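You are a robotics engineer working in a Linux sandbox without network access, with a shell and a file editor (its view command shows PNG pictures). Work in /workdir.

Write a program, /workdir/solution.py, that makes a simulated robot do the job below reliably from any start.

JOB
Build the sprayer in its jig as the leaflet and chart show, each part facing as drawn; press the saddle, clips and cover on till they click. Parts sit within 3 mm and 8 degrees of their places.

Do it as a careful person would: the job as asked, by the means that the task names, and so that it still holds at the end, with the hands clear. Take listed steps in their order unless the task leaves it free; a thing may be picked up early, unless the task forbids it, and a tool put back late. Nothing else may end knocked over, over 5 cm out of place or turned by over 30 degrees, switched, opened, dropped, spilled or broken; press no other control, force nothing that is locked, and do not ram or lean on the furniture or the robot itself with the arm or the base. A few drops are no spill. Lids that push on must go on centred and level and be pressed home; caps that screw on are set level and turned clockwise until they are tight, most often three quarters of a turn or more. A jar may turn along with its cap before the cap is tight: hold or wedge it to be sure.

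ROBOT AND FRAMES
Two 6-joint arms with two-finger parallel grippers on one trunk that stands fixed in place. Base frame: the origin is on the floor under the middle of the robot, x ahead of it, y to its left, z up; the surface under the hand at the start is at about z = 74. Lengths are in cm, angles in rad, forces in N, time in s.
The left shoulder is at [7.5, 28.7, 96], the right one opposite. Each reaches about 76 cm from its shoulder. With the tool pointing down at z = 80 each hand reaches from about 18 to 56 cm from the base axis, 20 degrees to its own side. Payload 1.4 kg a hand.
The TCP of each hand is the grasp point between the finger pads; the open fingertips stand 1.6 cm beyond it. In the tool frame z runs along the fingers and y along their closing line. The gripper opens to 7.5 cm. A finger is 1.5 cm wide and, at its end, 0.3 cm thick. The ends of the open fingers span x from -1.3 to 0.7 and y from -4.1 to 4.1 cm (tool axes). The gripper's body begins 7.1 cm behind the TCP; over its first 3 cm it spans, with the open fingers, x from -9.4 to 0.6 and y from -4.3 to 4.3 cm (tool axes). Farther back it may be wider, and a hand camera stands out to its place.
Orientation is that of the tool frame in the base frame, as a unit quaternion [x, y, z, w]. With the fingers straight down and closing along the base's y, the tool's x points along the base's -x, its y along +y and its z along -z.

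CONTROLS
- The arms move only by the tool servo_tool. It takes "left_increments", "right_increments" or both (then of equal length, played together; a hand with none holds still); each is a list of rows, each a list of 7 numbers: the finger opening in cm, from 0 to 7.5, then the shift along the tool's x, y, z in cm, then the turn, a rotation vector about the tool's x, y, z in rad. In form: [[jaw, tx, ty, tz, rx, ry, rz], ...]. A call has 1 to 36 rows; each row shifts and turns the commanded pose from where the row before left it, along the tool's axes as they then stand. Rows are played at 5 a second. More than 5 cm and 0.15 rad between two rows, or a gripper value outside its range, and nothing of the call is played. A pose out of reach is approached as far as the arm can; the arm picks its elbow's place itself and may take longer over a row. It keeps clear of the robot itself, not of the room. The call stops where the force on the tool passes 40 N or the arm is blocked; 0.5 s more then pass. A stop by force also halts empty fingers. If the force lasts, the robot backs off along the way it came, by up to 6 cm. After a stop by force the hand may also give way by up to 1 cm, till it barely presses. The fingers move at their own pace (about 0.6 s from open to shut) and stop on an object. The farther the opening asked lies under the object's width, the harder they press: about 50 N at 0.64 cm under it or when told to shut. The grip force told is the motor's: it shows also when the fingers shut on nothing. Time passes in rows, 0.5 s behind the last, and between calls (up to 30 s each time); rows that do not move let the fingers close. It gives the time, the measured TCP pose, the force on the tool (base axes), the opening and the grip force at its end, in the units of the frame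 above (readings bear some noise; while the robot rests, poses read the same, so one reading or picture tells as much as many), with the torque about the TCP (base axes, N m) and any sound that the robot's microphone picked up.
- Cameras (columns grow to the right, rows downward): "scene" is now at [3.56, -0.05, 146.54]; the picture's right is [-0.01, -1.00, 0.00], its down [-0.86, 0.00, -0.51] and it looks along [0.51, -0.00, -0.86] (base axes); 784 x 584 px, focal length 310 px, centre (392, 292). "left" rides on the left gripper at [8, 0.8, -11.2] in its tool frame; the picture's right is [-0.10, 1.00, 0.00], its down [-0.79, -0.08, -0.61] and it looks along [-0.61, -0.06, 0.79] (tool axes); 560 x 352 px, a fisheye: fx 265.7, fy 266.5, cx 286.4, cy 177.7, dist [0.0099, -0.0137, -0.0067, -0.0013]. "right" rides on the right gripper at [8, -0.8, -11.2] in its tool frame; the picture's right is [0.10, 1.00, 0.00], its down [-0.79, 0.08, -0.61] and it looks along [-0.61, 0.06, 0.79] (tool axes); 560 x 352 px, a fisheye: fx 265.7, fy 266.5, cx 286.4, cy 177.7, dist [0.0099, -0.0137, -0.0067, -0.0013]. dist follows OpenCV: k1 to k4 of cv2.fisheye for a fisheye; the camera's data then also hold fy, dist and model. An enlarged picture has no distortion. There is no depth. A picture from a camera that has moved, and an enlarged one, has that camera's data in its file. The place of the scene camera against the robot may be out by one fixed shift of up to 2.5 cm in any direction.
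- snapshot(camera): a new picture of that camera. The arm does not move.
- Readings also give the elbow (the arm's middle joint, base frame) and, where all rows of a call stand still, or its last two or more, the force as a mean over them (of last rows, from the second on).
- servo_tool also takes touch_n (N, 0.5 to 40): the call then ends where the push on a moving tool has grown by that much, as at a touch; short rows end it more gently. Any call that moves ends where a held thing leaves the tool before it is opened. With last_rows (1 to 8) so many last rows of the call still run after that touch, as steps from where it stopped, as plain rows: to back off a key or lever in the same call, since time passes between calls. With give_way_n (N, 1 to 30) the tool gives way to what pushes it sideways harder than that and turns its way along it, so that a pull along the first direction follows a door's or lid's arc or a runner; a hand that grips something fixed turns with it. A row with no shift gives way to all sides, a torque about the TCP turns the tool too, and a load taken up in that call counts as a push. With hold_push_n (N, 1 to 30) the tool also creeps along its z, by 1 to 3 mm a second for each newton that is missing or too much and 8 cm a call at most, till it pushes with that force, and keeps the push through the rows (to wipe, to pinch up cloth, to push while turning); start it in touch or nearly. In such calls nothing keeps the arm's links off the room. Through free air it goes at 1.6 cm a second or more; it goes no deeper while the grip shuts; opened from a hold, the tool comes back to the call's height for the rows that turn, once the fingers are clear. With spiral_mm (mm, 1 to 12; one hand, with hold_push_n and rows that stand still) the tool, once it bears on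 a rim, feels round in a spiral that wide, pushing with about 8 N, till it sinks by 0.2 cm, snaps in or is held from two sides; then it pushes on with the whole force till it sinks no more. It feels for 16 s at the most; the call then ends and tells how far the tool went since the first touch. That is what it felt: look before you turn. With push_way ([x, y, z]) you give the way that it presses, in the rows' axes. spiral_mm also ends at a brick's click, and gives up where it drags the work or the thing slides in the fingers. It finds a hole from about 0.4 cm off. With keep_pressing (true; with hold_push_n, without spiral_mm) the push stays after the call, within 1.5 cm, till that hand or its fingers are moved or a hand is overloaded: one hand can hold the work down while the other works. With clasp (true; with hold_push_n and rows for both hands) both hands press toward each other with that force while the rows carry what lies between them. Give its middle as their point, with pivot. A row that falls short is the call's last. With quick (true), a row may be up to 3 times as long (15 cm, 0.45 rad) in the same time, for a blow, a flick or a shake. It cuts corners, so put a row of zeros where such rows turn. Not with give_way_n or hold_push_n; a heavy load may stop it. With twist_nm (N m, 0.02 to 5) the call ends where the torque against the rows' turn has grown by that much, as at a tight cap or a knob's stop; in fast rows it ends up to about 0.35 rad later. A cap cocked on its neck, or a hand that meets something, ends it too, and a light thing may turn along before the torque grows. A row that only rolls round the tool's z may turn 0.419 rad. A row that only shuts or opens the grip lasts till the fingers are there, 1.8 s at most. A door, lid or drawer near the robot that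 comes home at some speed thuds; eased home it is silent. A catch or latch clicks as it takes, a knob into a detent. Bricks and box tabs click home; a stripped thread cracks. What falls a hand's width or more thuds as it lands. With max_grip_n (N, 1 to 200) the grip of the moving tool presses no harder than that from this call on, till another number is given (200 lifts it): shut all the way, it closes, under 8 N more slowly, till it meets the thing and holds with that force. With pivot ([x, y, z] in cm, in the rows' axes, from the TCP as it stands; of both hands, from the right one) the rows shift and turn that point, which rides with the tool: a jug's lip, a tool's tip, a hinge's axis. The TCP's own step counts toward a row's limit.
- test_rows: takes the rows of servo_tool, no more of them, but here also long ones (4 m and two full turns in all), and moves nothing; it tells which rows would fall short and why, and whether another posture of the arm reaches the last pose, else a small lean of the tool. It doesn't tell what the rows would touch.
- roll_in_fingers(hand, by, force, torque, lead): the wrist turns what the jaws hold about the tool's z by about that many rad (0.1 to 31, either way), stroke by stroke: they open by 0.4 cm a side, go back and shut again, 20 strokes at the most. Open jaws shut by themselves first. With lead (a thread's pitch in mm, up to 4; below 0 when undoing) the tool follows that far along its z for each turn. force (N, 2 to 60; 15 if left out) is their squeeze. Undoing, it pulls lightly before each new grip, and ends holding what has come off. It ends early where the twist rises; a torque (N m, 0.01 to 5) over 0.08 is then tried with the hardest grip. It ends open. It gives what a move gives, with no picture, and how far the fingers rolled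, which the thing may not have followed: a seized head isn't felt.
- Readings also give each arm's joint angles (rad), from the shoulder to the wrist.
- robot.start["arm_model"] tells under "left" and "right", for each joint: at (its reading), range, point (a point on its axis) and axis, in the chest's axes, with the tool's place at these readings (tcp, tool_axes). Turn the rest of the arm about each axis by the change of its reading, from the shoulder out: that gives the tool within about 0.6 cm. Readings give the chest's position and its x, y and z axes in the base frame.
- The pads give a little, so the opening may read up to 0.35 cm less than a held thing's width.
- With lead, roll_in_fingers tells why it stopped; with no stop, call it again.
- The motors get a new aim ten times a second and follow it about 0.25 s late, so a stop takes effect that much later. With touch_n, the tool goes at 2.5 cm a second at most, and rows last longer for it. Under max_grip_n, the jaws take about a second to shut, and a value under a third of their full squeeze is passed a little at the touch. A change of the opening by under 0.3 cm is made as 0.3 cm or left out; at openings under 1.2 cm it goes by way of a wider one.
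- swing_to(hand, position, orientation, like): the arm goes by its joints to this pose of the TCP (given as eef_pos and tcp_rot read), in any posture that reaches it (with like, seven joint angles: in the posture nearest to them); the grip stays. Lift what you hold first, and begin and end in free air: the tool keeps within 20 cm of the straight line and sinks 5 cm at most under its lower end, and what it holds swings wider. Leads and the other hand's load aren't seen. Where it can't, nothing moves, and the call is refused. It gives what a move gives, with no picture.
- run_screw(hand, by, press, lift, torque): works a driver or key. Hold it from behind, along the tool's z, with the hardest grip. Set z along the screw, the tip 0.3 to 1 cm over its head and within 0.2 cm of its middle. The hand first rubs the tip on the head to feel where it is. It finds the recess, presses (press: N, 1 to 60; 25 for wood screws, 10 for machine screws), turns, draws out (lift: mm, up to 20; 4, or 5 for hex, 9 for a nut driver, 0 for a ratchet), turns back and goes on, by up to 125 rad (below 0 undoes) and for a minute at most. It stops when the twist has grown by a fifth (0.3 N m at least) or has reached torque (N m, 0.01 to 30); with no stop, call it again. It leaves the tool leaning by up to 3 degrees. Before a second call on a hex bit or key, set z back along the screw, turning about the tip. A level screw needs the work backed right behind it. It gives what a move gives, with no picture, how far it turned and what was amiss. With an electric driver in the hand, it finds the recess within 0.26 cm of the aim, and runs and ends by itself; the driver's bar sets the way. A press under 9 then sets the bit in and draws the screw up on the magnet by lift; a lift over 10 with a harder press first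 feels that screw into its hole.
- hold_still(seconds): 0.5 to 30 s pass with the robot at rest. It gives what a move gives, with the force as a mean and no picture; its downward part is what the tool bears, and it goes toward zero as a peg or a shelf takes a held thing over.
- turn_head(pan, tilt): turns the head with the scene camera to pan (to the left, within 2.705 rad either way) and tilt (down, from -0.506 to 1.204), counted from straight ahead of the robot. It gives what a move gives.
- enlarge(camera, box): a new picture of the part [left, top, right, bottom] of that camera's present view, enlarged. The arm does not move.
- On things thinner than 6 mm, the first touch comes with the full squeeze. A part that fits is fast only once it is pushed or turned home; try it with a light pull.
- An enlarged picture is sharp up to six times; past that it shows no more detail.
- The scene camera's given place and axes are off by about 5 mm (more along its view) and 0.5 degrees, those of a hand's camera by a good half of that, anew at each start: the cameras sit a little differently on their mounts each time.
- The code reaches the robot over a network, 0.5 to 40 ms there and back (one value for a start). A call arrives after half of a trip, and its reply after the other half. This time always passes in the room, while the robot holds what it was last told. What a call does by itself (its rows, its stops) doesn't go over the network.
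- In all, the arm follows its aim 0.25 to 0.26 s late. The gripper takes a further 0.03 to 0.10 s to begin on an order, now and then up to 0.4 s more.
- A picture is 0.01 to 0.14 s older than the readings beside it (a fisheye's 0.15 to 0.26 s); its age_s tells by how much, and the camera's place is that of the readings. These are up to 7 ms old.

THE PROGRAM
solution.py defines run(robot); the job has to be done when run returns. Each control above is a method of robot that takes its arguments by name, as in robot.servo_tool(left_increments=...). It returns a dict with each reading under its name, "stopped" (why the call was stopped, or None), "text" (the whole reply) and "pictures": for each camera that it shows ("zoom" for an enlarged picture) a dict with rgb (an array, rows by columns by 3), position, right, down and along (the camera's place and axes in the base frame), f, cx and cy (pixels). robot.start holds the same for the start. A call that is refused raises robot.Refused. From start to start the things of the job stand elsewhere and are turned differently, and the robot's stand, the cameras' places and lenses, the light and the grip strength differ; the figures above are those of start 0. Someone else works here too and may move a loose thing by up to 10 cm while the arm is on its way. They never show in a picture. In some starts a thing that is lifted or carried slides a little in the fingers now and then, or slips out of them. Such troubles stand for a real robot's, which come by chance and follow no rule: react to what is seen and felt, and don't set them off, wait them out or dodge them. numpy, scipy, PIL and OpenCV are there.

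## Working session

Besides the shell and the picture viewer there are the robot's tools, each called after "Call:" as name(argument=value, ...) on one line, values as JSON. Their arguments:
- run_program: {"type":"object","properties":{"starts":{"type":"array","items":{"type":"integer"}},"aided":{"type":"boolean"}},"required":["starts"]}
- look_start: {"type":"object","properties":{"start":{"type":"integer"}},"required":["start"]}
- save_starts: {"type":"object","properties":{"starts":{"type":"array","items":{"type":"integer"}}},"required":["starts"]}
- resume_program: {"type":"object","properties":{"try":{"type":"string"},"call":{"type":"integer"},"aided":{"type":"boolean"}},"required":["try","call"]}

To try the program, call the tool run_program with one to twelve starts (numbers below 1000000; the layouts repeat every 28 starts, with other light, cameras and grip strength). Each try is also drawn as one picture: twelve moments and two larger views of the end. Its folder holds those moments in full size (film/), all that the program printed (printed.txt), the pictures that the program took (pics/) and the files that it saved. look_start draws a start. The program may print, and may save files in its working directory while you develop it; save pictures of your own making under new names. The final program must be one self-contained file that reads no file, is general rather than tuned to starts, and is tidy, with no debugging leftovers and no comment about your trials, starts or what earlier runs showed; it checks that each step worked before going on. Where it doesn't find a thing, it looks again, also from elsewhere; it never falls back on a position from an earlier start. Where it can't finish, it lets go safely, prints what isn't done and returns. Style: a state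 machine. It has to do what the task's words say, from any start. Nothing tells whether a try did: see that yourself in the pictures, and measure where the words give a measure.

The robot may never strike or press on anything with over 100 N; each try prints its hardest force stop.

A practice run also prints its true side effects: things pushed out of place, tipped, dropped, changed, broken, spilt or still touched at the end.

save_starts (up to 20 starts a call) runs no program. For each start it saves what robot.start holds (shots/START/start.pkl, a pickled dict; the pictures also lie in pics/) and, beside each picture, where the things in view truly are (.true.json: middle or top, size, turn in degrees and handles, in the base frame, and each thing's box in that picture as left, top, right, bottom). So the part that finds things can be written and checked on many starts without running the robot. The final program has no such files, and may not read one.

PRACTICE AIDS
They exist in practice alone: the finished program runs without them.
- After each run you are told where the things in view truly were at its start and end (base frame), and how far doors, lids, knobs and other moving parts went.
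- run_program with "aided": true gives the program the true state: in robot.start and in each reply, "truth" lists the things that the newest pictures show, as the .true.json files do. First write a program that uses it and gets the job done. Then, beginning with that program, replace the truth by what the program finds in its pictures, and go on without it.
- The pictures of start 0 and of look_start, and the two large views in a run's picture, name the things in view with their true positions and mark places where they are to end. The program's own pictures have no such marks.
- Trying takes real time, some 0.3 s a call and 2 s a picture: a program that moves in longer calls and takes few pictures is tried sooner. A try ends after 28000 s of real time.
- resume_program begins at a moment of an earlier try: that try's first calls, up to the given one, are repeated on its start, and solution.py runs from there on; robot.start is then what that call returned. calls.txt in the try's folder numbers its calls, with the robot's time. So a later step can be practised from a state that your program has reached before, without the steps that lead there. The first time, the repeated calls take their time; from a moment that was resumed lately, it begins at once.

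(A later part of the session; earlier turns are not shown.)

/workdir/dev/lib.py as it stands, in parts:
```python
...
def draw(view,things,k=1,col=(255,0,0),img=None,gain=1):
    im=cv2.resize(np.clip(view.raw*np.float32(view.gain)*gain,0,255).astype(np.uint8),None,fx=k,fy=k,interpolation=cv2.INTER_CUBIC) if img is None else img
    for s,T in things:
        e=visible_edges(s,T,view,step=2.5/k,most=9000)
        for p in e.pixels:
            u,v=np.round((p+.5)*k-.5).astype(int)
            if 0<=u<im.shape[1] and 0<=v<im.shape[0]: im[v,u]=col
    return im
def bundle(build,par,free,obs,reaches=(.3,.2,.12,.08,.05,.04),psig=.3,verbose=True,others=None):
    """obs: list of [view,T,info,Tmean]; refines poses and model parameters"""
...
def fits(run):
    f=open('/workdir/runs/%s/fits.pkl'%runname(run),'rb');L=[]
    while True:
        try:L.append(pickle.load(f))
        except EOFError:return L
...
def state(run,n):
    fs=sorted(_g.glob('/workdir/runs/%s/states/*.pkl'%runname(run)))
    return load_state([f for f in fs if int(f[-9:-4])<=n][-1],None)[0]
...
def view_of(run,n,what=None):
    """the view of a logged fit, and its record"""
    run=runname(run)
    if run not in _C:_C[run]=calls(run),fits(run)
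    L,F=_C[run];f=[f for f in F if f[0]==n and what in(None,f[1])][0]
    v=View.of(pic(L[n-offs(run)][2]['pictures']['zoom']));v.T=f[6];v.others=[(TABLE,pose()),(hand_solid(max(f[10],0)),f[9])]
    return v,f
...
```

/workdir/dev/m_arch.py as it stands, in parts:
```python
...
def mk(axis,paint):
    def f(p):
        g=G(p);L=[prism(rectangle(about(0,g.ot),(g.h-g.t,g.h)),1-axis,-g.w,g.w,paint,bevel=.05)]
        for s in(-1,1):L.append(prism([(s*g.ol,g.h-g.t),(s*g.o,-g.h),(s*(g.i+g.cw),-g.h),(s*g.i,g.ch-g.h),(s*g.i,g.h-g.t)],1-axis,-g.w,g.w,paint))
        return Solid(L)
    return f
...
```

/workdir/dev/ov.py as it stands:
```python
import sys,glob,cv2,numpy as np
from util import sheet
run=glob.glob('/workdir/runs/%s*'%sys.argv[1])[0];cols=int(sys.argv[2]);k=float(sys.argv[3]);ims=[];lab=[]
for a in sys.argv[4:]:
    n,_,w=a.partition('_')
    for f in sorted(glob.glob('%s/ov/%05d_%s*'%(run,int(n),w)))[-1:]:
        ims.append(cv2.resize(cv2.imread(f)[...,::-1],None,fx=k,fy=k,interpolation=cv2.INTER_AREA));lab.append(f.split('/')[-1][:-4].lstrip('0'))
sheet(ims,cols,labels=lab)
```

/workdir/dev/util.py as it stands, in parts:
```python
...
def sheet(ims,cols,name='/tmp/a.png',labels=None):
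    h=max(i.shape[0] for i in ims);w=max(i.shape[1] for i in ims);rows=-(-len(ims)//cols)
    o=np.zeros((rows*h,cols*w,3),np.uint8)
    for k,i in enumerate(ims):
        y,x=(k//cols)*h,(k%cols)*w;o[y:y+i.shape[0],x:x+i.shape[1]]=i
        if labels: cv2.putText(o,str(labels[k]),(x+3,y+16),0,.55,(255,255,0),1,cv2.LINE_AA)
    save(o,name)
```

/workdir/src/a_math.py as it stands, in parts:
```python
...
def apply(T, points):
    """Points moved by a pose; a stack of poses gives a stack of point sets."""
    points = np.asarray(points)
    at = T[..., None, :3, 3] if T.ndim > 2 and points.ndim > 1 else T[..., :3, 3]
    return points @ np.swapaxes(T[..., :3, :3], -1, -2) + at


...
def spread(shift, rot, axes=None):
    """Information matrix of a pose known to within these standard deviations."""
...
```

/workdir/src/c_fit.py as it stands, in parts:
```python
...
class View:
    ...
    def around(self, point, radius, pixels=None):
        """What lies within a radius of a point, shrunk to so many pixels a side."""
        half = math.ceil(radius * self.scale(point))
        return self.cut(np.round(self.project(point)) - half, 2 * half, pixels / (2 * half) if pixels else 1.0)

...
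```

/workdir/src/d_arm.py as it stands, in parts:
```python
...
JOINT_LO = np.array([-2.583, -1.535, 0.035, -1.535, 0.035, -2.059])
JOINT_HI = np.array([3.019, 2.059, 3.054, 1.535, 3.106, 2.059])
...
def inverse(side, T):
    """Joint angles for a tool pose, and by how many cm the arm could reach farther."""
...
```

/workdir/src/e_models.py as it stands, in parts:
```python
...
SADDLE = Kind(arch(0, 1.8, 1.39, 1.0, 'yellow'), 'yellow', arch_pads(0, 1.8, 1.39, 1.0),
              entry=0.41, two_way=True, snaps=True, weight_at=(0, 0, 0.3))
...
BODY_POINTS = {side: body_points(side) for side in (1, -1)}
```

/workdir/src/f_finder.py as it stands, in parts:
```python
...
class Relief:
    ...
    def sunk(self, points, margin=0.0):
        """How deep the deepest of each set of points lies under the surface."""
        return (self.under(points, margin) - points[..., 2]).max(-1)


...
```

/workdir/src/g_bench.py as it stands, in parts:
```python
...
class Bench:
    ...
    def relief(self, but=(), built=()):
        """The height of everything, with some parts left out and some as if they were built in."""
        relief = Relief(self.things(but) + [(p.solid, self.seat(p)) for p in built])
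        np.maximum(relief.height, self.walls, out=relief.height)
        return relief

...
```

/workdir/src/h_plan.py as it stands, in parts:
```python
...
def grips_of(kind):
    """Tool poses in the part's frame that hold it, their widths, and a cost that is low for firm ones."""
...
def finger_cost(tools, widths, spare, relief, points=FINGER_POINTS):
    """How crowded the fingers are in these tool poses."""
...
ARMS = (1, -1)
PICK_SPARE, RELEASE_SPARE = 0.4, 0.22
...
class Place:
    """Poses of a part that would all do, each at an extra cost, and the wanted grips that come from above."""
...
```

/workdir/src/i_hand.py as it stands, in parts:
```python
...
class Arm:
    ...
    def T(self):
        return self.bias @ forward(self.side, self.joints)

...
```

View /tmp/a.png

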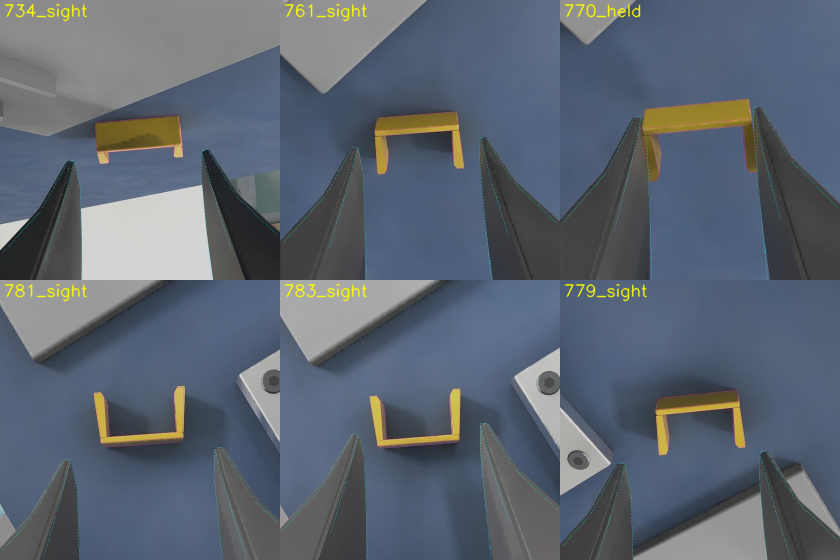

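```bash
cd /workdir; cat dev/lib.py dev/m_arch.py dev/util.py dev/ed.py; ls runs/024_start0/pics | tail -3
```

```text
import glob as _g
for _f in sorted(_g.glob('/workdir/src/[a-z]_*.py')):
    exec(compile(open(_f).read(),_f,'exec'))
from util import load,save,sheet,runpics
import json,pickle,time
np.set_printoptions(precision=3,suppress=True,linewidth=170)
def draw(view,things,k=1,col=(255,0,0),img=None,gain=1):
    im=cv2.resize(np.clip(view.raw*np.float32(view.gain)*gain,0,255).astype(np.uint8),None,fx=k,fy=k,interpolation=cv2.INTER_CUBIC) if img is None else img
    for s,T in things:
        e=visible_edges(s,T,view,step=2.5/k,most=9000)
        for p in e.pixels:
            u,v=np.round((p+.5)*k-.5).astype(int)
            if 0<=u<im.shape[1] and 0<=v<im.shape[0]: im[v,u]=col
    return im
def bundle(build,par,free,obs,reaches=(.3,.2,.12,.08,.05,.04),psig=.3,verbose=True,others=None):
    """obs: list of [view,T,info,Tmean]; refines poses and model parameters"""
    p0=dict(par);free=list(free);m=len(free)
    for reach in reaches:
        S=build(par);dE=np.stack([(build({**par,k:par[k]+1e-3}).edges-S.edges)/1e-3 for k in free]) if m else np.zeros((0,)+S.edges.shape)
        sets=[]
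        for o in obs:
            v,T=o[0],o[1];e=visible_edges(S,T,v,step=3,most=2500)
            if len(e.pixels)<5: sets.append(None);continue
            piv=apply(T,S.middle);J=edge_jacobian(v,e,piv)
            d=dE[:,e.index,0]*(1-e.along[:,None])+dE[:,e.index,1]*e.along[:,None]
            Jp=np.einsum('knj,nj->nk',d@T[:3,:3].T,J[:,:3])
            px=max(3,reach*v.scale(e.points.mean(0)))
            sets.append((e,np.c_[J,Jp],px,piv,*edge_evidence(v,e,px)))
        n=6*len(obs)+m;x=np.zeros(n)
        for share in (.6,.5,.42,.35,.3,.27,.27):
            H=np.eye(n)*1e-6;g=np.zeros(n);sc=[]
            H[n-m:,n-m:]+=np.eye(m)/psig**2;g[n-m:]-=np.array([par[k]-p0[k] for k in free])/psig**2
            for i,s in enumerate(sets):
                if s is None: sc.append(0);continue
                e,J,px,piv,pl,st=s;ix=np.r_[6*i:6*i+6,n-m:n];sg=max(.8,share*px)
                su,of,tot=matched(pl,st,J@x[ix],sg);w=e.weights*su/(4*sg*sg)
                H[np.ix_(ix,ix)]+=J.T@(w[:,None]*J);g[ix]+=J.T@(w*of)
                H[6*i:6*i+6,6*i:6*i+6]+=obs[i][2];g[6*i:6*i+6]-=obs[i][2]@twist_between(obs[i][3],obs[i][1],piv)
                sc.append(e.weights@np.minimum(1,1.6*matched(pl,st,J@x[ix],1.3)[2])/e.weights.sum())
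            x=np.linalg.solve(H,g)
        for i,s in enumerate(sets):
            if s: obs[i][1]=moved(obs[i][1],x[6*i:6*i+6],s[3])
        for k,dx in zip(free,x[n-m:]): par[k]+=dx
    sd=np.sqrt(np.diag(np.linalg.inv(H)))[n-m:]
    if verbose:
        print('scores',np.round(sc,2));print(', '.join('%s=%.3f%s'%(k,par[k],'' if s<.02 else '(%.2f)'%s) for k,s in zip(free,sd)))
    return par
def autogain(rgb):
    c=cv2.blur(rgb,(5,5))[::4,::4].reshape(-1,3).astype(np.float32)/255
    u,v=chroma(c);m=(v-u>.4)&(v-u<1.0)&(np.abs(u+v)<.3)
    if m.sum()<50: return np.ones(3)
    return np.ones(3)*np.clip(.3/np.median(c[m].mean(1)),.6,1.5)
def V(f):
    return View.of(load(f))
def calls(run):
    """recorded calls of a run; pictures get their file name"""
    import os
    d=f'/workdir/runs/{run}';L=[];f=open(d+'/calls.pkl','rb')
    while True:
        try:L.append(pickle.load(f))
        except EOFError:break
    fs=sorted((f for f in _g.glob(d+'/pics/*.png') if '/000_' not in f),key=lambda f:int(f.split('/')[-1].split('_')[0]))
    if L[0][2]['t']>0: fs=fs[len(fs)-sum(len(r.get('pictures',{})) for _,_,r,_ in L[1:]):]
    fs=iter(fs)
    for n,(name,k,r,tag) in enumerate(L):
        for c,p in r.get('pictures',{}).items(): p['file']=next(fs,None) if n else f'{d}/pics/000_{c}.png'
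    return L
def pic(p):
    from PIL import Image
    return dict(p,rgb=np.array(Image.open(p['file']).convert('RGB')))
def Q(r,h): return np.array(r[h+'_joint angles'])[[0,1,3,4,5,6]]
def mosaic_of(run):
    L=calls(run);tiles=[pic(r['pictures']['zoom']) for n,k,r,t in L if t and t[0]=='tile'];wide=[pic(r['pictures']['scene']) for n,k,r,t in L[1:] if n=='snapshot'][0]
    truth={}
    for n,k,r,t in L[1:12]:
        for x in r.get('truth') or []: truth[x['name'],tuple(x['centre'])]=x
    return wide,tiles,list(truth.values())

def mosaic_view(run):
    wide,tiles,truth=mosaic_of(run)
    m=np.vstack([np.hstack([t['rgb'] for t in tiles[:4]]),np.hstack([t['rgb'] for t in tiles[4:8]])])
    v=View.of(dict(tiles[0],rgb=m));v.T=View.of(wide).T
    return v,truth
import glob
def runname(a): return glob.glob('/workdir/runs/%s*'%a)[0].split('/')[-1]
def fits(run):
    f=open('/workdir/runs/%s/fits.pkl'%runname(run),'rb');L=[]
    while True:
        try:L.append(pickle.load(f))
        except EOFError:return L
class Recorder: pass
_tm=time;_pk=pickle
exec(open('/workdir/dev/notes.py').read())
def note(*a): print('   ',*map(_fmt,a))
def state(run,n):
    fs=sorted(_g.glob('/workdir/runs/%s/states/*.pkl'%runname(run)))
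    return load_state([f for f in fs if int(f[-9:-4])<=n][-1],None)[0]
def offs(run): return int(open('/workdir/runs/%s/log.txt'%runname(run)).read().split()[0])
_C={}
def view_of(run,n,what=None):
    """the view of a logged fit, and its record"""
    run=runname(run)
    if run not in _C:_C[run]=calls(run),fits(run)
    L,F=_C[run];f=[f for f in F if f[0]==n and what in(None,f[1])][0]
    v=View.of(pic(L[n-offs(run)][2]['pictures']['zoom']));v.T=f[6];v.others=[(TABLE,pose()),(hand_solid(max(f[10],0)),f[9])]
    return v,f
def scene_of(run,k=0):
    L=calls(runname(run));tiles=[r['pictures']['zoom'] for n,a,r,t in L[1:] if n=='enlarge' and a['camera']=='scene'][8*k:8*k+8];tiles=[pic(t) for t in tiles]
    v=View.of(dict(tiles[0],rgb=np.vstack([np.hstack([t['rgb'] for t in tiles[:4]]),np.hstack([t['rgb'] for t in tiles[4:8]])])))
    v.T=View.of(pic([r['pictures']['scene'] for n,a,r,t in L[1:] if n=='snapshot'][k])).T
    return v
from lib import *
def G(p): return type('g',(),p)
def mk(axis,paint):
    def f(p):
        g=G(p);L=[prism(rectangle(about(0,g.ot),(g.h-g.t,g.h)),1-axis,-g.w,g.w,paint,bevel=.05)]
        for s in(-1,1):L.append(prism([(s*g.ol,g.h-g.t),(s*g.o,-g.h),(s*(g.i+g.cw),-g.h),(s*g.i,g.ch-g.h),(s*g.i,g.h-g.t)],1-axis,-g.w,g.w,paint))
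        return Solid(L)
    return f
if __name__=='__main__':
  b=mk(1,'teal');par=dict(o=1.35,ot=1.2,ol=1.2,h=.85,t=.25,w=.6,i=.95,cw=.135,ch=.21);obs=[]
  for n,w in((536,'sight'),(538,'sight'),(547,'held'),(549,'held'),(617,'sight'),(619,'sight'),(642,'sight'),(644,'sight'),(649,'held'),(661,'sight'),(667,'sight'),(669,'sight'),(677,'held')):
    v,f=view_of('022',n,w);T=fit_pose(b(par),f[4],[v],spread(.3,.1),.3).T;obs.append([v,T,spread(.5,.1),T])
  par=bundle(b,par,[k for k in par if k!='o'],obs,reaches=(.15,.1,.08,.05,.04))
  ims=[]
  for v,T,_,_ in obs[::2][:6]:
    c=v.around(T[:3,3],2.2);ims.append(draw(c,[(b(par),T)],320/c.size[0],(255,0,255),gain=1.3))
  b=mk(0,'yellow');par=dict(o=1.8,ot=1.7,ol=1.7,h=1.,t=.25,w=.6,i=1.45,cw=.135,ch=.21);obs=[]
  P=runpics('007_start17');t=[x for x in P[0][1]['truth'] if x['name']=='motor saddle'][0];R0=rz((t['yaw']+90)*DEG)
  for fn,e in P:
    if e['tag']!='motor saddle':continue
    v=V(fn);fs=[fit_pose(b(par),pose(R0@rx(a),t['centre']),[v],spread(.6,.06),reach=.35,search=2) for a in(np.pi/2,-np.pi/2)];T=max(fs,key=lambda f:f.score).T;obs.append([v,T,spread(2,.1),T])
  par=bundle(b,par,[k for k in par if k!='o'],obs,reaches=(.15,.1,.08,.05,.04))
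  for v,T,_,_ in obs[:6]:
    c=v.around(T[:3,3],2.7);ims.append(draw(c,[(b(par),T)],320/c.size[0],(255,0,255),gain=1.3))
  sheet(ims,4)
import json,numpy as np,cv2
from PIL import Image
def load(path):
    path=path.replace('.png','')
    d=json.load(open(path+'.json'))
    for k in('position','right','down','along','dist'):
        if k in d:d[k]=np.array(d[k])
    d['rgb']=np.array(Image.open(path+'.png').convert('RGB'))
    return d
def camT(p):
    R=np.stack([p['right'],p['down'],p['along']],1);u,s,v=np.linalg.svd(R)
    T=np.eye(4);T[:3,:3]=u@v;T[:3,3]=p['position'];return T
def proj(p,P):
    T=camT(p);c=(np.asarray(P,float)-T[:3,3])@T[:3,:3]
    return np.stack([p['cx']+p['f']*c[...,0]/c[...,2],p['cy']+p.get('fy',p['f'])*c[...,1]/c[...,2]],-1)
def ortho(p,x0,x1,y0,y1,z,ppc):
    xs=np.arange(x1,x0,-1/ppc);ys=np.arange(y1,y0,-1/ppc)
    P=np.stack([*np.meshgrid(xs,ys,indexing='ij'),np.full((len(xs),len(ys)),z)],-1)
    uv=proj(p,P).astype(np.float32)
    return cv2.remap(p['rgb'],uv[...,0],uv[...,1],cv2.INTER_LINEAR)
def save(a,n='/tmp/a.png'): Image.fromarray(a).save(n)
import glob
def runpics(run):
    """pictures of a run with the log entry that made each"""
    L=[e for e in json.load(open(f'/workdir/runs/{run}/log.json')) if e['pics']]
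    fs=[f for f in sorted(glob.glob(f'/workdir/runs/{run}/pics/*.png')) if '/000_' not in f]
    assert len(L)==len(fs),(len(L),len(fs))
    return list(zip(fs,L))
def sheet(ims,cols,name='/tmp/a.png',labels=None):
    h=max(i.shape[0] for i in ims);w=max(i.shape[1] for i in ims);rows=-(-len(ims)//cols)
    o=np.zeros((rows*h,cols*w,3),np.uint8)
    for k,i in enumerate(ims):
        y,x=(k//cols)*h,(k%cols)*w;o[y:y+i.shape[0],x:x+i.shape[1]]=i
        if labels: cv2.putText(o,str(labels[k]),(x+3,y+16),0,.55,(255,255,0),1,cv2.LINE_AA)
    save(o,name)
def sub(f,a,b,n=1):
    f='/workdir/'+(f if '/' in f else 'src/'+[x for x in __import__('os').listdir('/workdir/src') if x.startswith(f+'_')][0])
    s=open(f).read(); assert s.count(a)>=1,(f,a); assert n==0 or s.count(a)==1,('many',f,a); open(f,'w').write(s.replace(a,b))
def between(f,a,b,new):
    f='/workdir/'+(f if '/' in f else 'src/'+[x for x in __import__('os').listdir('/workdir/src') if x.startswith(f+'_')][0])
    s=open(f).read(); i=s.index(a); j=s.index(b,i) if b else len(s); open(f,'w').write(s[:i]+new+s[j:])
997_zoom.png
999_zoom.json
999_zoom.png
```

```bash
cd /workdir/dev; cat > m_arch2.py <<'E'
from lib import *
ims=[]
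for n,w in((761,'sight'),(770,'held'),(781,'sight'),(783,'sight'),(779,'sight'),(734,'sight')):
    v,f=view_of('024_start0',n,w);T=f[4]
    c=v.around(T[:3,3],2.3);k=420/c.size[0]
    ims.append(draw(c,[(SADDLE.solid,T)],k,(255,0,255),gain=1.1))
sheet(ims,3)
E
python3 m_arch2.py
```

```text
(no output)
```

View /tmp/a.png

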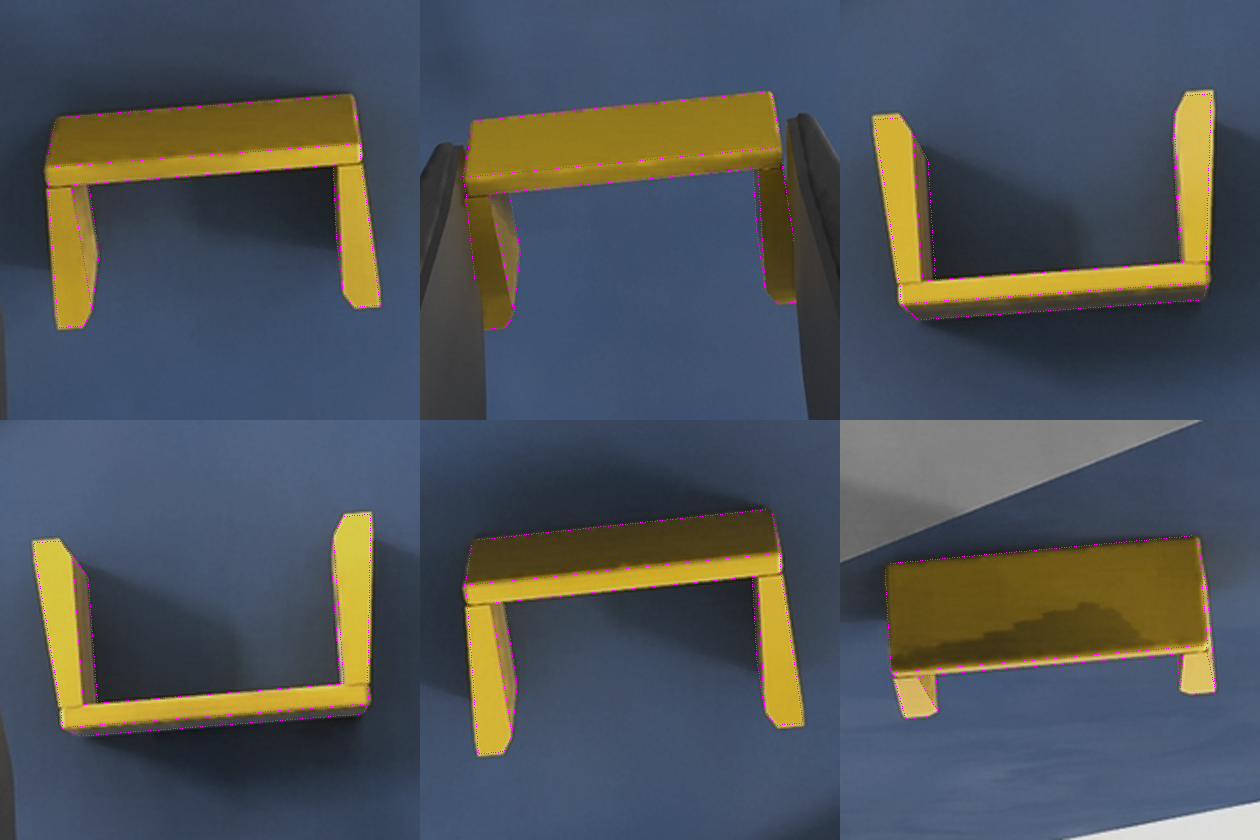

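```bash
cd /workdir/dev; cat > m_arch2.py <<'E'
from m_arch import *
import re
def collect(runs,name,most=16):
    obs=[]
    for run in runs:
        F=[f for f in fits(run) if name in f[2] and f[1] in('sight','held') and f[4] is not None]
        F=F[:9] 
        for f in F:
            v,_=view_of(run,f[0],f[1]);obs.append([v,f[4],spread(.15,.05),f[4]])
    return obs
obs=collect(['024_start0','024_start1'],'saddle')
b=mk(0,'yellow');par=dict(o=1.8,ot=1.64,ol=1.64,h=1.,t=.25,w=.595,i=1.39,cw=.12,ch=.2)
par=bundle(b,par,[k for k in par if k!='ot'],obs,reaches=(.15,.1,.08,.05,.04))
obs=collect(['024_start0','024_start1'],'clip')
b=mk(1,'teal');par=dict(o=1.35,ot=1.185,ol=1.185,h=.83,t=.25,w=.595,i=.935,cw=.12,ch=.2)
par=bundle(b,par,[k for k in par if k!='ot'],obs,reaches=(.15,.1,.08,.05,.04))
E
python3 m_arch2.py; grep -B0 -A1 -E "grasp .*(clip|saddle)" ../runs/024_start[01]/log.txt | grep gap | awk '{print $3,$4}' | sort | uniq -c
```

```text
scores [0.7  0.71 0.75 0.72 0.71 0.74 0.56 0.58 0.71 0.51 0.56 0.82 0.77 0.72 0.79 0.76 0.59 0.29]
o=1.809, ol=1.654, h=1.013, t=0.265, w=0.585, i=1.395, cw=0.111, ch=0.217
scores [0.73 0.77 0.77 0.18 0.31 0.25 0.24 0.25 0.25 0.84 0.85 0.81 0.28 0.23 0.2  0.13 0.17 0.4 ]
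o=1.359, ol=1.209, h=0.838, t=0.255, w=0.596, i=0.945, cw=0.125, ch=0.204
      1 2.37 2.70
      1 2.42 2.70
      2 2.55 2.70
      3 2.60 2.70
      2 2.61 2.70
      2 3.25 3.60
      1 3.28 3.60
      1 3.40 3.60
      4 3.46 3.60
      4 3.48 3.60
      1 3.51 3.60
```

```bash
cd /workdir/runs; awk '/accept control board/{f=1} f' 024_start1/log.txt | grep -vE "choose|reach|  step|  push|released|base" | cut -c1-130 | head -150
```

```text
595 t=856 real=905 accept control board
    FINAL control board [0.022 0.065 0.083] yaw 0 tilt 0
595 t=856 real=905 plan far cell clip
    R w2.7 c8.7 [30.73 -31.59 76.12] t0 az-61 r0 sl25.2 -> [43.70 -4.83 77.12] t0 az150 r0 sl5.9 table
595 t=856 real=906 approach far cell clip
    597 sight 0.79 [-0.51 0.15 0.12] [0.10 0.10 0.50]  s0.3%
    599 sight 0.64 [-0.002 -0.038 0.018] [0.20 -0.20 -0.20]  s-0.5%
604 t=869 real=917 grasp far cell clip
    gap 2.60 2.70 F [0.20 0.10 -0.30]
    607 held 0.76 [0.023 0.015 -0.086] [0.00 -0.50 1.00] n179 s-0.5%
607 t=872 real=921 carry far cell clip
608 t=876 real=925 put_down far cell clip
    609 held 0.73 [0.002 0.005 -0.009] [-0.000 -0.000 -0.000] n178 s-0.6%
    down [0.08 0.11 -0.36 -0.00 -0.00 -0.00] [0.10 -0.10 3.10]
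611 t=879 real=929 release far cell clip
    TRUTH far cell clip [-5.43 -14.94 -2.92] yaw -32 tilt 90
615 t=885 real=933 relocate far cell clip
    616 sight 0.74 [0.02 -0.06 -0.15] [-0.20 -0.20 -0.40]  s-1.9%
616 t=885 real=935 plan far cell clip
    R w2.7 c4.2 [43.10 -4.63 77.06] t38 az-31 r0 sl13.1 -> [48.25 10.05 79.94] t53 az1 r0 sl7.2 seat
616 t=885 real=935 approach far cell clip
    618 sight 0.47 [0.04 0.16 -0.01] [0.00 0.30 -0.10]  s-2.1%
    620 sight 0.49 [0.10 -0.04 0.06] [-2.40 -3.90 -0.10]  s-1.6%
625 t=900 real=949 grasp far cell clip
    gap 2.55 2.70 F [-0.10 1.30 0.50]
    628 held 0.66 [0.057 -0.013 -0.087] [0.70 0.60 0.70] n192 s-0.7%
628 t=904 real=954 carry far cell clip
629 t=910 real=960 align far cell clip
    630 held 0.58 [0.11 0.01 0.06] [-0.20 0.40 -0.40] n145 s-0.6%
    align [0.13 -0.06 -0.96] [0.55 -0.67 -1.17]
    636 held 0.44 [0.023 0.004 -0.002] [-0.50 1.10 -0.30] n144 s-0.7%
    align [0.14 0.10 0.16] [-0.94 0.05 -0.56]
    642 held 0.43 [-0.011 0.001 -0.002] [-0.00 0.20 -0.10] n157 s-0.6%
    align [-0.015 -0.013 -0.035] [-1.15 0.29 0.03]
642 t=921 real=979 insert far cell clip
    651 held 0.37 [0.026 0.008 0.010] [-0.10 -0.10 -0.00] n108 s0.1%
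    inserted rise 0.00 [-0.04 0.06 0.28]
651 t=933 real=996 release far cell clip
    TRUTH far cell clip [0.17 0.06 0.18] yaw 181 tilt 0
655 t=941 real=1004 check far cell clip
    660 placed0 0.65 [-0.00 -0.02 0.15] [-0.20 0.80 1.20] n306 s-1.9%
    CHECK far cell clip 0.15 1.44
660 t=946 real=1014 press far cell clip
    press left [49.69 9.97 81.22] t10 az-25 r0 sl4.4
    touch [0.11 -0.04 0.10] [0.10 -0.10 1.10]
    REPLY 972.50 None ['heard', 'pictures'] ['heard: snap']
    TRUTH far cell clip [0.17 0.06 -0.02] yaw 181 tilt 0
678 t=978 real=1044 check far cell clip
    683 placed0 0.74 [0.002 -0.007 0.007] [-0.10 -0.20 1.00] n273 s-1.9%
    CHECK far cell clip 0.01 0.97
683 t=983 real=1052 accept far cell clip
    FINAL far cell clip [0.17 0.06 -0.02] yaw 181 tilt 0
683 t=983 real=1052 plan near cell clip
    R w2.7 c8.6 [32.14 -9.23 76.12] t0 az-30 r0 sl18.5 -> [44.70 -5.17 77.12] t0 az-150 r0 sl3.0 table
683 t=983 real=1053 approach near cell clip
    686 sight 0.73 [-0.28 0.01 0.13] [-0.20 -0.10 -0.00]  s0.4%
    689 sight 0.61 [0.023 0.075 0.035] [-0.40 -0.40 0.10]  s-0.9%
692 t=1001 real=1065 grasp near cell clip
    gap 2.60 2.70 F [-0.30 -0.30 0.60]
    695 held 0.77 [0.10 0.00 -0.08] [0.40 -0.10 0.80] n180 s-0.8%
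695 t=1004 real=1070 carry near cell clip
696 t=1007 real=1073 put_down near cell clip
    697 held 0.73 [-0.002 0.001 0.004] [-0.10 0.20 -0.00] n177 s-0.7%
    down [0.02 0.01 -0.43 -0.00 0.00 -0.00] [-1.50 -0.70 2.30]
699 t=1011 real=1077 release near cell clip
    TRUTH near cell clip [3.18 0.06 -0.02] yaw 181 tilt 0
703 t=1016 real=1082 relocate near cell clip
    704 sight 0.73 [0.04 0.05 -0.20] [0.20 0.10 -0.60]  s-2.1%
704 t=1016 real=1084 plan near cell clip
    L w2.7 c4.1 [44.11 -5.46 77.08] t38 az29 r0 sl4.3 -> [45.24 10.02 79.93] t53 az1 r0 sl23.9 seat
704 t=1016 real=1084 approach near cell clip
    707 sight 0.74 [0.12 0.07 0.32] [4.10 -8.40 -0.40]  s-2.7%
    709 sight 0.44 [-0.062 -0.077 0.029] [-0.40 1.10 0.30]  s-0.9%
715 t=1036 real=1099 let_go near cell clip
718 t=1040 real=1102 relocate near cell clip
    719 sight 0.53 [0.00 -0.00 -0.29] [-4.00 7.20 -0.20]  s-0.9%
719 t=1040 real=1103 plan near cell clip
    L w2.7 c6.0 [44.17 -5.46 77.15] t38 az28 r0 sl4.5 -> [45.24 10.02 79.93] t53 az1 r0 sl23.9 seat
719 t=1040 real=1103 approach near cell clip
    721 sight 0.70 [0.03 -0.01 0.40] [4.20 -7.90 0.00]  s-3.0%
    723 sight 0.43 [0.023 -0.026 0.017] [1.90 -3.20 0.20]  s-0.5%
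729 t=1054 real=1115 let_go near cell clip
732 t=1060 real=1118 relocate near cell clip
    733 sight 0.63 [0.09 -0.04 -0.42] [-6.10 10.90 1.40]  s-3.0%
733 t=1060 real=1120 plan near cell clip
    L w2.7 c8.0 [44.33 -5.57 77.15] t38 az30 r0 sl3.7 -> [45.24 10.02 79.93] t53 az1 r0 sl23.9 seat
733 t=1060 real=1120 approach near cell clip
    735 sight 0.69 [-0.03 -0.04 0.42] [2.20 -4.70 -0.20]  s-3.0%
    737 sight 0.50 [-0.042 -0.070 -0.000] [2.40 -3.30 0.30]  s-0.1%
743 t=1071 real=1129 grasp near cell clip
    gap 2.37 2.70 F [-1.80 2.00 1.50]
744 t=1073 real=1130 let_go near cell clip
747 t=1077 real=1132 relocate near cell clip
    748 sight 0.59 [0.51 0.13 -0.40] [-4.90 7.90 3.10]  s-3.0%
748 t=1077 real=1134 plan near cell clip
    L w2.7 c8.1 [44.54 -5.75 76.87] t53 az34 r0 sl2.8 -> [36.00 39.96 76.90] t37 az-90 r0 sl12.3 table
748 t=1077 real=1134 approach near cell clip
    750 sight 0.38 [-0.16 0.12 0.11] [0.20 -0.40 0.50]  s-0.1%
    753 sight 0.39 [0.35 -0.07 0.17] [-1.00 1.30 -1.20]  s0.6%
755 t=1090 real=1144 grasp near cell clip
    gap 2.60 2.70 F [0.00 -0.60 0.30]
    758 held 0.52 [0.12 -0.07 -0.12] [0.60 2.30 -0.30] n92 s-0.7%
758 t=1094 real=1147 carry near cell clip
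759 t=1099 real=1151 put_down near cell clip
    760 held 0.82 [0.043 0.022 -0.072] [-0.40 0.30 -0.20] n91 s-1.3%
    down [-0.24 0.01 -0.10 0.01 -0.00 0.00] [0.20 -0.30 3.10]
762 t=1103 real=1154 release near cell clip
    TRUTH near cell clip [3.18 0.06 -0.02] yaw 181 tilt 0
766 t=1109 real=1158 relocate near cell clip
    767 sight 0.70 [0.28 0.29 -0.00] [0.50 0.30 -1.00]  s-0.9%
767 t=1109 real=1159 plan near cell clip
    L w2.7 c1.4 [36.58 38.99 77.30] t0 az-176 r0 sl19.6 -> [46.14 10.03 80.53] t0 az-12 r0 sl4.1 seat
767 t=1109 real=1160 approach near cell clip
    769 sight 0.80 [0.054 0.082 -0.016] [-0.00 -0.20 -0.20]  s0.5%
    771 sight 0.64 [0.036 -0.067 0.007] [-0.10 -0.00 -0.10]  s-0.3%
777 t=1121 real=1168 grasp near cell clip
    gap 2.42 2.70 F [-0.20 0.50 0.60]
    780 held 0.82 [-0.016 -0.001 -0.031] [-0.30 0.00 0.40] n143 s-0.1%
780 t=1124 real=1172 carry near cell clip
781 t=1129 real=1176 align near cell clip
    782 held 0.68 [0.004 0.002 -0.012] [0.00 -0.30 -0.10] n137 s-0.2%
    align [-0.07 0.05 -1.19] [-0.21 0.73 -0.43]
    789 held 0.70 [-0.018 -0.002 0.043] [0.20 -0.70 -0.20] n125 s0.1%
    align [-0.22 -0.08 -0.00] [0.64 0.64 -0.12]
    795 held 0.72 [0.003 0.000 -0.008] [0.000 -0.000 0.000] n126 s-0.0%
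    align [-0.19 0.04 -0.17] [0.28 -0.18 0.08]
    801 held 0.76 [-0.001 -0.000 -0.002] [-0.00 -0.10 -0.00] n126 s-0.0%
    align [-0.22 0.09 -0.50] [0.10 0.10 0.54]
806 t=1150 real=1203 insert near cell clip
    813 held 0.73 [-0.039 0.006 0.032] [-0.40 -1.20 -0.20] n122 s0.3%
    inserted rise 0.00 [-0.15 -0.02 0.28]
813 t=1158 real=1214 release near cell clip
    TRUTH near cell clip [0.05 -0.02 0.18] yaw 0 tilt 0
817 t=1165 real=1218 check near cell clip
    822 placed0 0.67 [-0.00 -0.01 0.12] [0.10 -0.20 -0.10] n304 s-1.8%
    CHECK near cell clip 0.12 0.26
822 t=1171 real=1226 press near cell clip
    press left [46.66 9.93 81.18] t10 az-26 r0 sl7.1
    touch [0.23 -0.04 0.23] [0.10 -0.40 1.60]
    REPLY 1188.10 None ['heard', 'pictures'] ['heard: snap']
    TRUTH near cell clip [0.048 -0.022 -0.017] yaw 0 tilt 0
835 t=1194 real=1243 check near cell clip
    840 placed0 0.73 [0.000 -0.006 0.010] [-0.00 -0.40 -0.40] n275 s-2.0%
    CHECK near cell clip 0.01 0.52
840 t=1199 real=1250 accept near cell clip
    FINAL near cell clip [0.048 -0.022 -0.017] yaw 0 tilt 0
840 t=1199 real=1250 plan motor saddle
    L w3.6 c8.8 [32.59 15.42 76.12] t0 az53 r0 sl18.7 -> [36.00 -2.65 76.12] t0 az90 r0 sl5.8 table
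840 t=1199 real=1251 approach motor saddle
    842 sight 0.45 [-0.20 -0.09 0.16] [-0.10 -0.20 -0.30]  s0.2%
```

```bash
cd /workdir/dev; cat t_plan.py; cat > t.py <<'E'
from lib import *
job=state('024_start3',210);b=job.bench;p=b.parts[4];print(p.T)
k=p.kind;g=grips_of(k);rel=b.relief([p]);pl=Place(k,p.T@k.twins)
for side in ARMS:
    q,s=inverse(side,pl.tools);m=np.minimum(q-JOINT_LO,JOINT_HI-(0,0,0,.12,0,0)-q).min(-1)
    ok=(s>.7)&(m>.09);print(side,len(ok),ok.sum())
    body=rel.sunk(apply(pl.tools[ok],BODY_POINTS[side]),.5);print(' body',np.sort(body)[:5], (body<-.4).sum())
    fc=finger_cost(pl.tools[ok],pl.widths[ok],PICK_SPARE,rel);print(' fing',np.isfinite(fc).sum(), (np.isfinite(fc)&(body<-.4)).sum())
    tl=np.degrees(np.arccos(-pl.tools[:,2,2]));print(' slack by tilt',[(t,round(s[abs(tl-t)<4].max(),1)) for t in range(0,57,8) if (abs(tl-t)<4).any()])
E
python3 t.py
```

```text
import sys;sys.path.insert(0,'/workdir/dev')
from lib import *
def loadb(n):
    b=Bench();b.jig,b.boards,b.top,b.walls,Ts=pickle.load(open('/tmp/bench_%s.pkl'%n,'rb'))
    for p,T in zip(b.parts,Ts):p.T=T
    return b
def truthb(n):
    J,tr=pickle.load(open('/tmp/truth20.pkl','rb'))[n];b=loadb('28');b.jig=pose(at=(*J[:2,3],75));used=[]
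    sh=int(round((J[0,3]-51.6)/.4));b.top=np.roll(b.top,sh,0);w=np.roll(b.walls,4*sh+30,0);w[:400]=b.walls[:400];w[-100:]=104;b.walls=w
    for p in b.parts:
        x=[x for x in tr if x['name'] in p.name and x not in used]
        if not x: p.T=None;continue
        x=x[0];used.append(x);R=rz((x['yaw']+90)*DEG)
        if x['tilt']>60 and p.kind.round_axis is None: R=R@(rx(np.pi/2) if p.kind is SADDLE else ry(np.pi/2))
        p.T=p.kind.lying(R,[*(np.array(x['centre'])-R@p.solid.middle)[:2],max(74,x['foot_top_z'][0])])
    for sd,p,off in((1,b.parts[6],(-2.6,2.5,1.6)),(-1,b.parts[10],(0,4.6,1.3))): b.boards[sd]=p.T@pose(at=-np.array(off))
    g=b.ground()
    for p in b.parts[1:-1]:
        if p.T is not None: p.T=shifted(p.T,EZ*g.sunk(apply(p.T,p.solid.corners)))
    return b
def desc(side,T):
    q,s=inverse(side,T);return 't%2.0f az%4.0f r%2.0f sl%4.1f'%(angle_between(T[:3,2],-EZ)/DEG,math.atan2(T[1,2],T[0,2])/DEG,abs(math.asin(T[2,1]))/DEG,s)
def show(p,m,t):
    if m is None: print('  %-14s NONE %.1fs'%(p.name,t));return
    print('  %-14s %s w%.1f c%4.1f | %s | %s | %s %.1fs'%(p.name,'LR'[m.side<0],m.width,m.cost,desc(m.side,m.source@m.grip),desc(m.side,m.target@m.grip),m.stop if m.stop=='seat' else m.stop+str(m.target[:2,3].round()),t))
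def rest(p,T): return p.kind.lying(p.kind.levelled(T)[0][:3,:3],[*T[:2,3],apply(T,p.solid.corners)[:,2].min()])
def sim(b,limit=7.5):
    sh=Relief([(SHELL.solid,b.seat(b.shell))]);moves=0;t0=time.time()
    for i,p in enumerate(b.parts[1:-1],1):
        if p.T is not None and (sh.under(apply(p.T,p.solid.corners),2.5)>74.1).any():
            t=time.time();m=plan_move(p,b,0,before=b.parts[:i]);moves+=1
            if m:p.T=rest(p,m.target)
            else: print(' clear',end='');show(p,m,time.time()-t)
    for p in b.parts:
        for k in range(4 if p.T is not None else 0):
            t=time.time();m=plan_move(p,b,0);moves+=1
            if m is None or (m.stop=='seat' and m.cost>limit) or k>1 or limit==0: show(p,m,time.time()-t)
            if m is None or m.stop=='seat':break
            p.T=rest(p,m.target) if m.stop=='table' else m.target
        p.T=b.seat(p);p.built=True
    print('  moves',moves,'%.0fs'%(time.time()-t0))
if __name__=='__main__':
  for n in sys.argv[2:]:
    b=truthb(int(n)) if int(n)<20 else loadb(n);print('bench',n,b.jig[:2,3].round(),flush=True);sim(b,float(sys.argv[1]))
[[-0.979 -0.201  0.014 64.427]
 [ 0.201 -0.98  -0.004 -4.393]
 [ 0.015 -0.001  1.    74.899]
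 [ 0.     0.     0.     1.   ]]
1 83808 3428
 body [-0.566 -0.566 -0.566 -0.566 -0.493] 20
 fing 672 0
 slack by tilt [(0, np.float64(-10.2)), (8, np.float64(-7.1)), (16, np.float64(-4.0)), (24, np.float64(-1.1)), (32, np.float64(1.5)), (40, np.float64(3.8)), (48, np.float64(6.9)), (56, np.float64(5.1))]
-1 83808 6316
 body [-3.976 -3.976 -3.976 -3.976 -3.952] 892
 fing 1432 0
 slack by tilt [(0, np.float64(-6.8)), (8, np.float64(-4.2)), (16, np.float64(-0.4)), (24, np.float64(2.1)), (32, np.float64(5.8)), (40, np.float64(7.1)), (48, np.float64(10.3)), (56, np.float64(10.2))]
```

```bash
cd /workdir; python3 dev/ov.py 024_start1 3 0.6 704_sight 707_sight 709_sight 719_sight 737_sight 748_sight; grep -A4 -E "^(704|719|733) .*approach" runs/024_start1/log.txt | grep reach
```

```text
    reach [-0.10 -0.37 0.33] [-0.60 -3.30 2.30]
    reach [-0.02 -0.61 0.98] [-1.90 0.50 4.30]
    reach [0.11 -0.19 0.37] [-0.90 -0.70 3.00]
```

View /tmp/a.png

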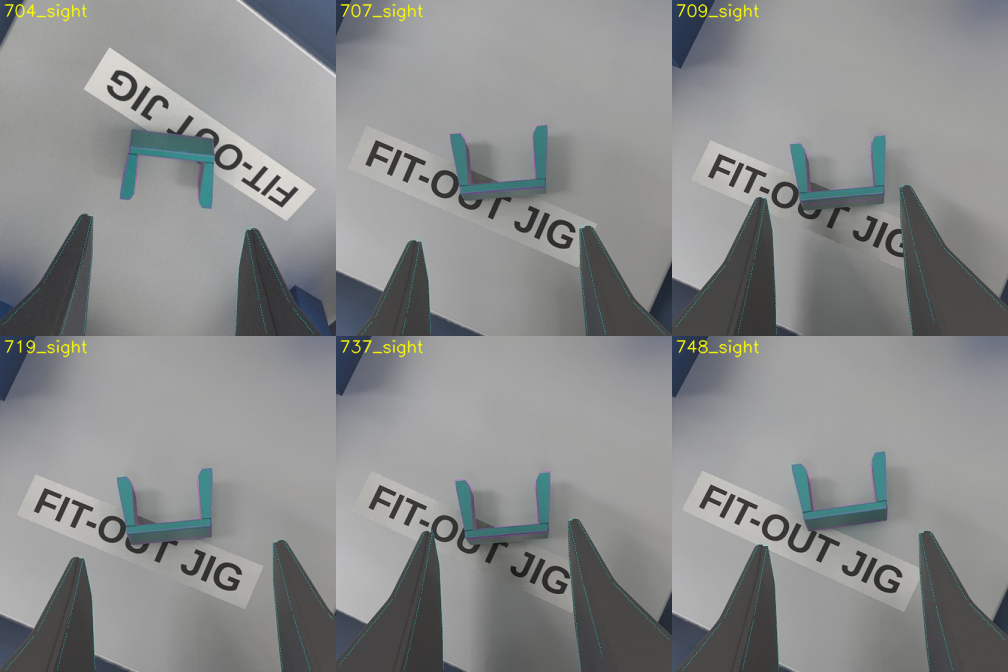

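```bash
cd /workdir; cat dev/tr.py; cat > dev/t.py <<'E'
from lib import *
for run in('024_start0','024_start1','024_start3'):
    F=fits(run);print(run)
    for sd in(1,-1):
        B=[(f[9][:3,3],apply(f[14],f[9][:3,3])-f[9][:3,3]) for f in F if f[1]=='held' and f[11]==sd and abs(f[14]-np.eye(4)).max()>1e-6]
        if B:d=np.array([b[1] for b in B]);print(' ',sd,len(d),'bias mean',d.mean(0),'sd',d.std(0))
    print('  ',[l[:200] for l in open('/workdir/runs/%s/log.txt'%run) if 'calibration' in l])
E
cd dev; python3 t.py; grep -h " down " ../runs/024_start[013]/log.txt | awk '{print $4}' | tr '\n' ' '; python3 tr.py 024_start1 704 716 clip
```

```text
import sys
from lib import *
run=runname(sys.argv[1]);L=calls(run)
off=int(open('/workdir/runs/%s/log.txt'%run).read().split()[0]);a,b=int(sys.argv[2]),int(sys.argv[3])
last={}
for n,(name,k,r,tag) in enumerate(L):
    n+=off
    if not a<=n<=b: continue
    s=''
    for x in r.get('truth') or []:
        if any(w in x['name'] for w in sys.argv[4:]):
            d='%s %s y%.0f t%d'%(x['name'].split()[-2][:5],x['centre'],x['yaw'],x['tilt'])
            s+=' | '+d
    h=[h for h in('left','right') if h+'_increments' in k]
    if h: s=' %s rows%d p%s F%s gap%.2f'%(h[0][0],len(k[h[0]+'_increments']),r[h[0]+'_eef_pos'],r[h[0]+'_contact_force'],r[h[0]+'_finger_gap'])+s
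    if h or '-a' in sys.argv: print(n,name[:5],s)
024_start0
  1 10 bias mean [ 0.077 -0.088 -0.186] sd [0.153 0.082 0.053]
  -1 19 bias mean [ 0.129  0.05  -0.17 ] sd [0.111 0.087 0.051]
   ['    calibration [0.02 -0.01 0.01 -0.01 0.01 0.02 -0.06 -0.00 0.22 -0.00 -0.00 -0.00] [-0.02 -0.01 0.01 0.05 0.00 0.02 0.04 0.00 0.11 0.00 -0.01 -0.00 -1.12 -0.43 -0.01] [2.00 1.00 4.00 20.00 5.00 4.00']
024_start1
  1 23 bias mean [-0.039 -0.042 -0.188] sd [0.104 0.114 0.13 ]
  -1 18 bias mean [-0.13   0.125 -0.307] sd [0.07  0.084 0.071]
   ['    calibration [-0.02 -0.01 0.01 -0.01 -0.02 -0.01 -0.23 -0.16 -0.59 -0.00 -0.00 -0.00] [0.01 -0.01 0.01 -0.03 0.01 0.01 0.28 -0.16 -0.08 -0.00 -0.00 -0.00 1.51 -0.16 0.01] [1.00 6.00 4.00 63.00 3.00']
024_start3
  1 10 bias mean [-0.013 -0.009 -0.201] sd [0.098 0.14  0.075]
   ['    calibration [-0.04 -0.01 0.01 0.00 -0.03 -0.03 0.08 -0.00 0.26 0.00 0.00 0.00] [0.01 -0.01 0.00 -0.04 -0.02 0.03 0.16 -0.28 0.36 0.00 -0.00 0.00 1.38 0.96 0.02] [1.00 6.00 1.00 6.00 4.00 4.00 2.00']
-0.23 -0.18 -0.19 -0.18 -0.17 -0.23 -0.20 -0.16 -0.17 -0.23 -0.00 0.27 -0.11 -0.36 -0.43 -0.10 -0.51 -0.30 -0.34 -0.23 705 servo  r rows19 p[23.42, -58.02, 99.81] F[1.3, -0.7, 0.2] gap3.51 | cell [44.4, -5.3, 75.6] y-62 t90 | cell [49.1, 9.5, 78.5] y91 t0
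706 servo  l rows26 p[40.9, -7.53, 81.68] F[0.2, -0.3, 0.9] gap3.51 | cell [44.4, -5.3, 75.6] y-62 t90 | cell [49.1, 9.5, 78.5] y91 t0
708 servo  l rows6 p[41.95, -6.78, 78.56] F[-0.7, 1.4, 0.7] gap3.51 | cell [44.4, -5.3, 75.6] y-62 t90 | cell [49.1, 9.5, 78.5] y91 t0
710 servo  l rows5 p[43.29, -6.56, 77.65] F[-1.0, -0.3, 1.8] gap3.51 | cell [44.4, -5.3, 75.6] y-62 t90 | cell [49.1, 9.5, 78.5] y91 t0
711 servo  l rows2 p[43.29, -6.55, 77.66] F[-1.7, -3.4, 2.8] gap3.51 | cell [44.4, -5.3, 75.6] y-62 t90 | cell [49.1, 9.5, 78.5] y91 t0
712 servo  l rows2 p[43.29, -6.55, 77.66] F[0.0, -2.6, 1.9] gap3.51 | cell [44.4, -5.3, 75.6] y-62 t90 | cell [49.1, 9.5, 78.5] y91 t0
713 servo  l rows2 p[43.29, -6.55, 77.66] F[0.0, -2.2, 2.0] gap3.51 | cell [44.4, -5.3, 75.6] y-62 t90 | cell [49.1, 9.5, 78.5] y91 t0
714 servo  l rows2 p[43.29, -6.55, 77.66] F[-1.2, -2.5, 1.9] gap3.51 | cell [44.4, -5.3, 75.6] y-62 t90 | cell [49.1, 9.5, 78.5] y91 t0
715 servo  l rows2 p[43.29, -6.55, 77.66] F[-0.6, -3.3, 2.3] gap3.51 | cell [44.4, -5.3, 75.6] y-62 t90 | cell [49.1, 9.5, 78.5] y91 t0
716 servo  l rows1 p[43.29, -6.64, 77.7] F[-0.3, -1.6, 1.9] gap3.51 | cell [44.4, -5.3, 75.6] y-62 t90 | cell [49.1, 9.5, 78.5] y91 t0
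```

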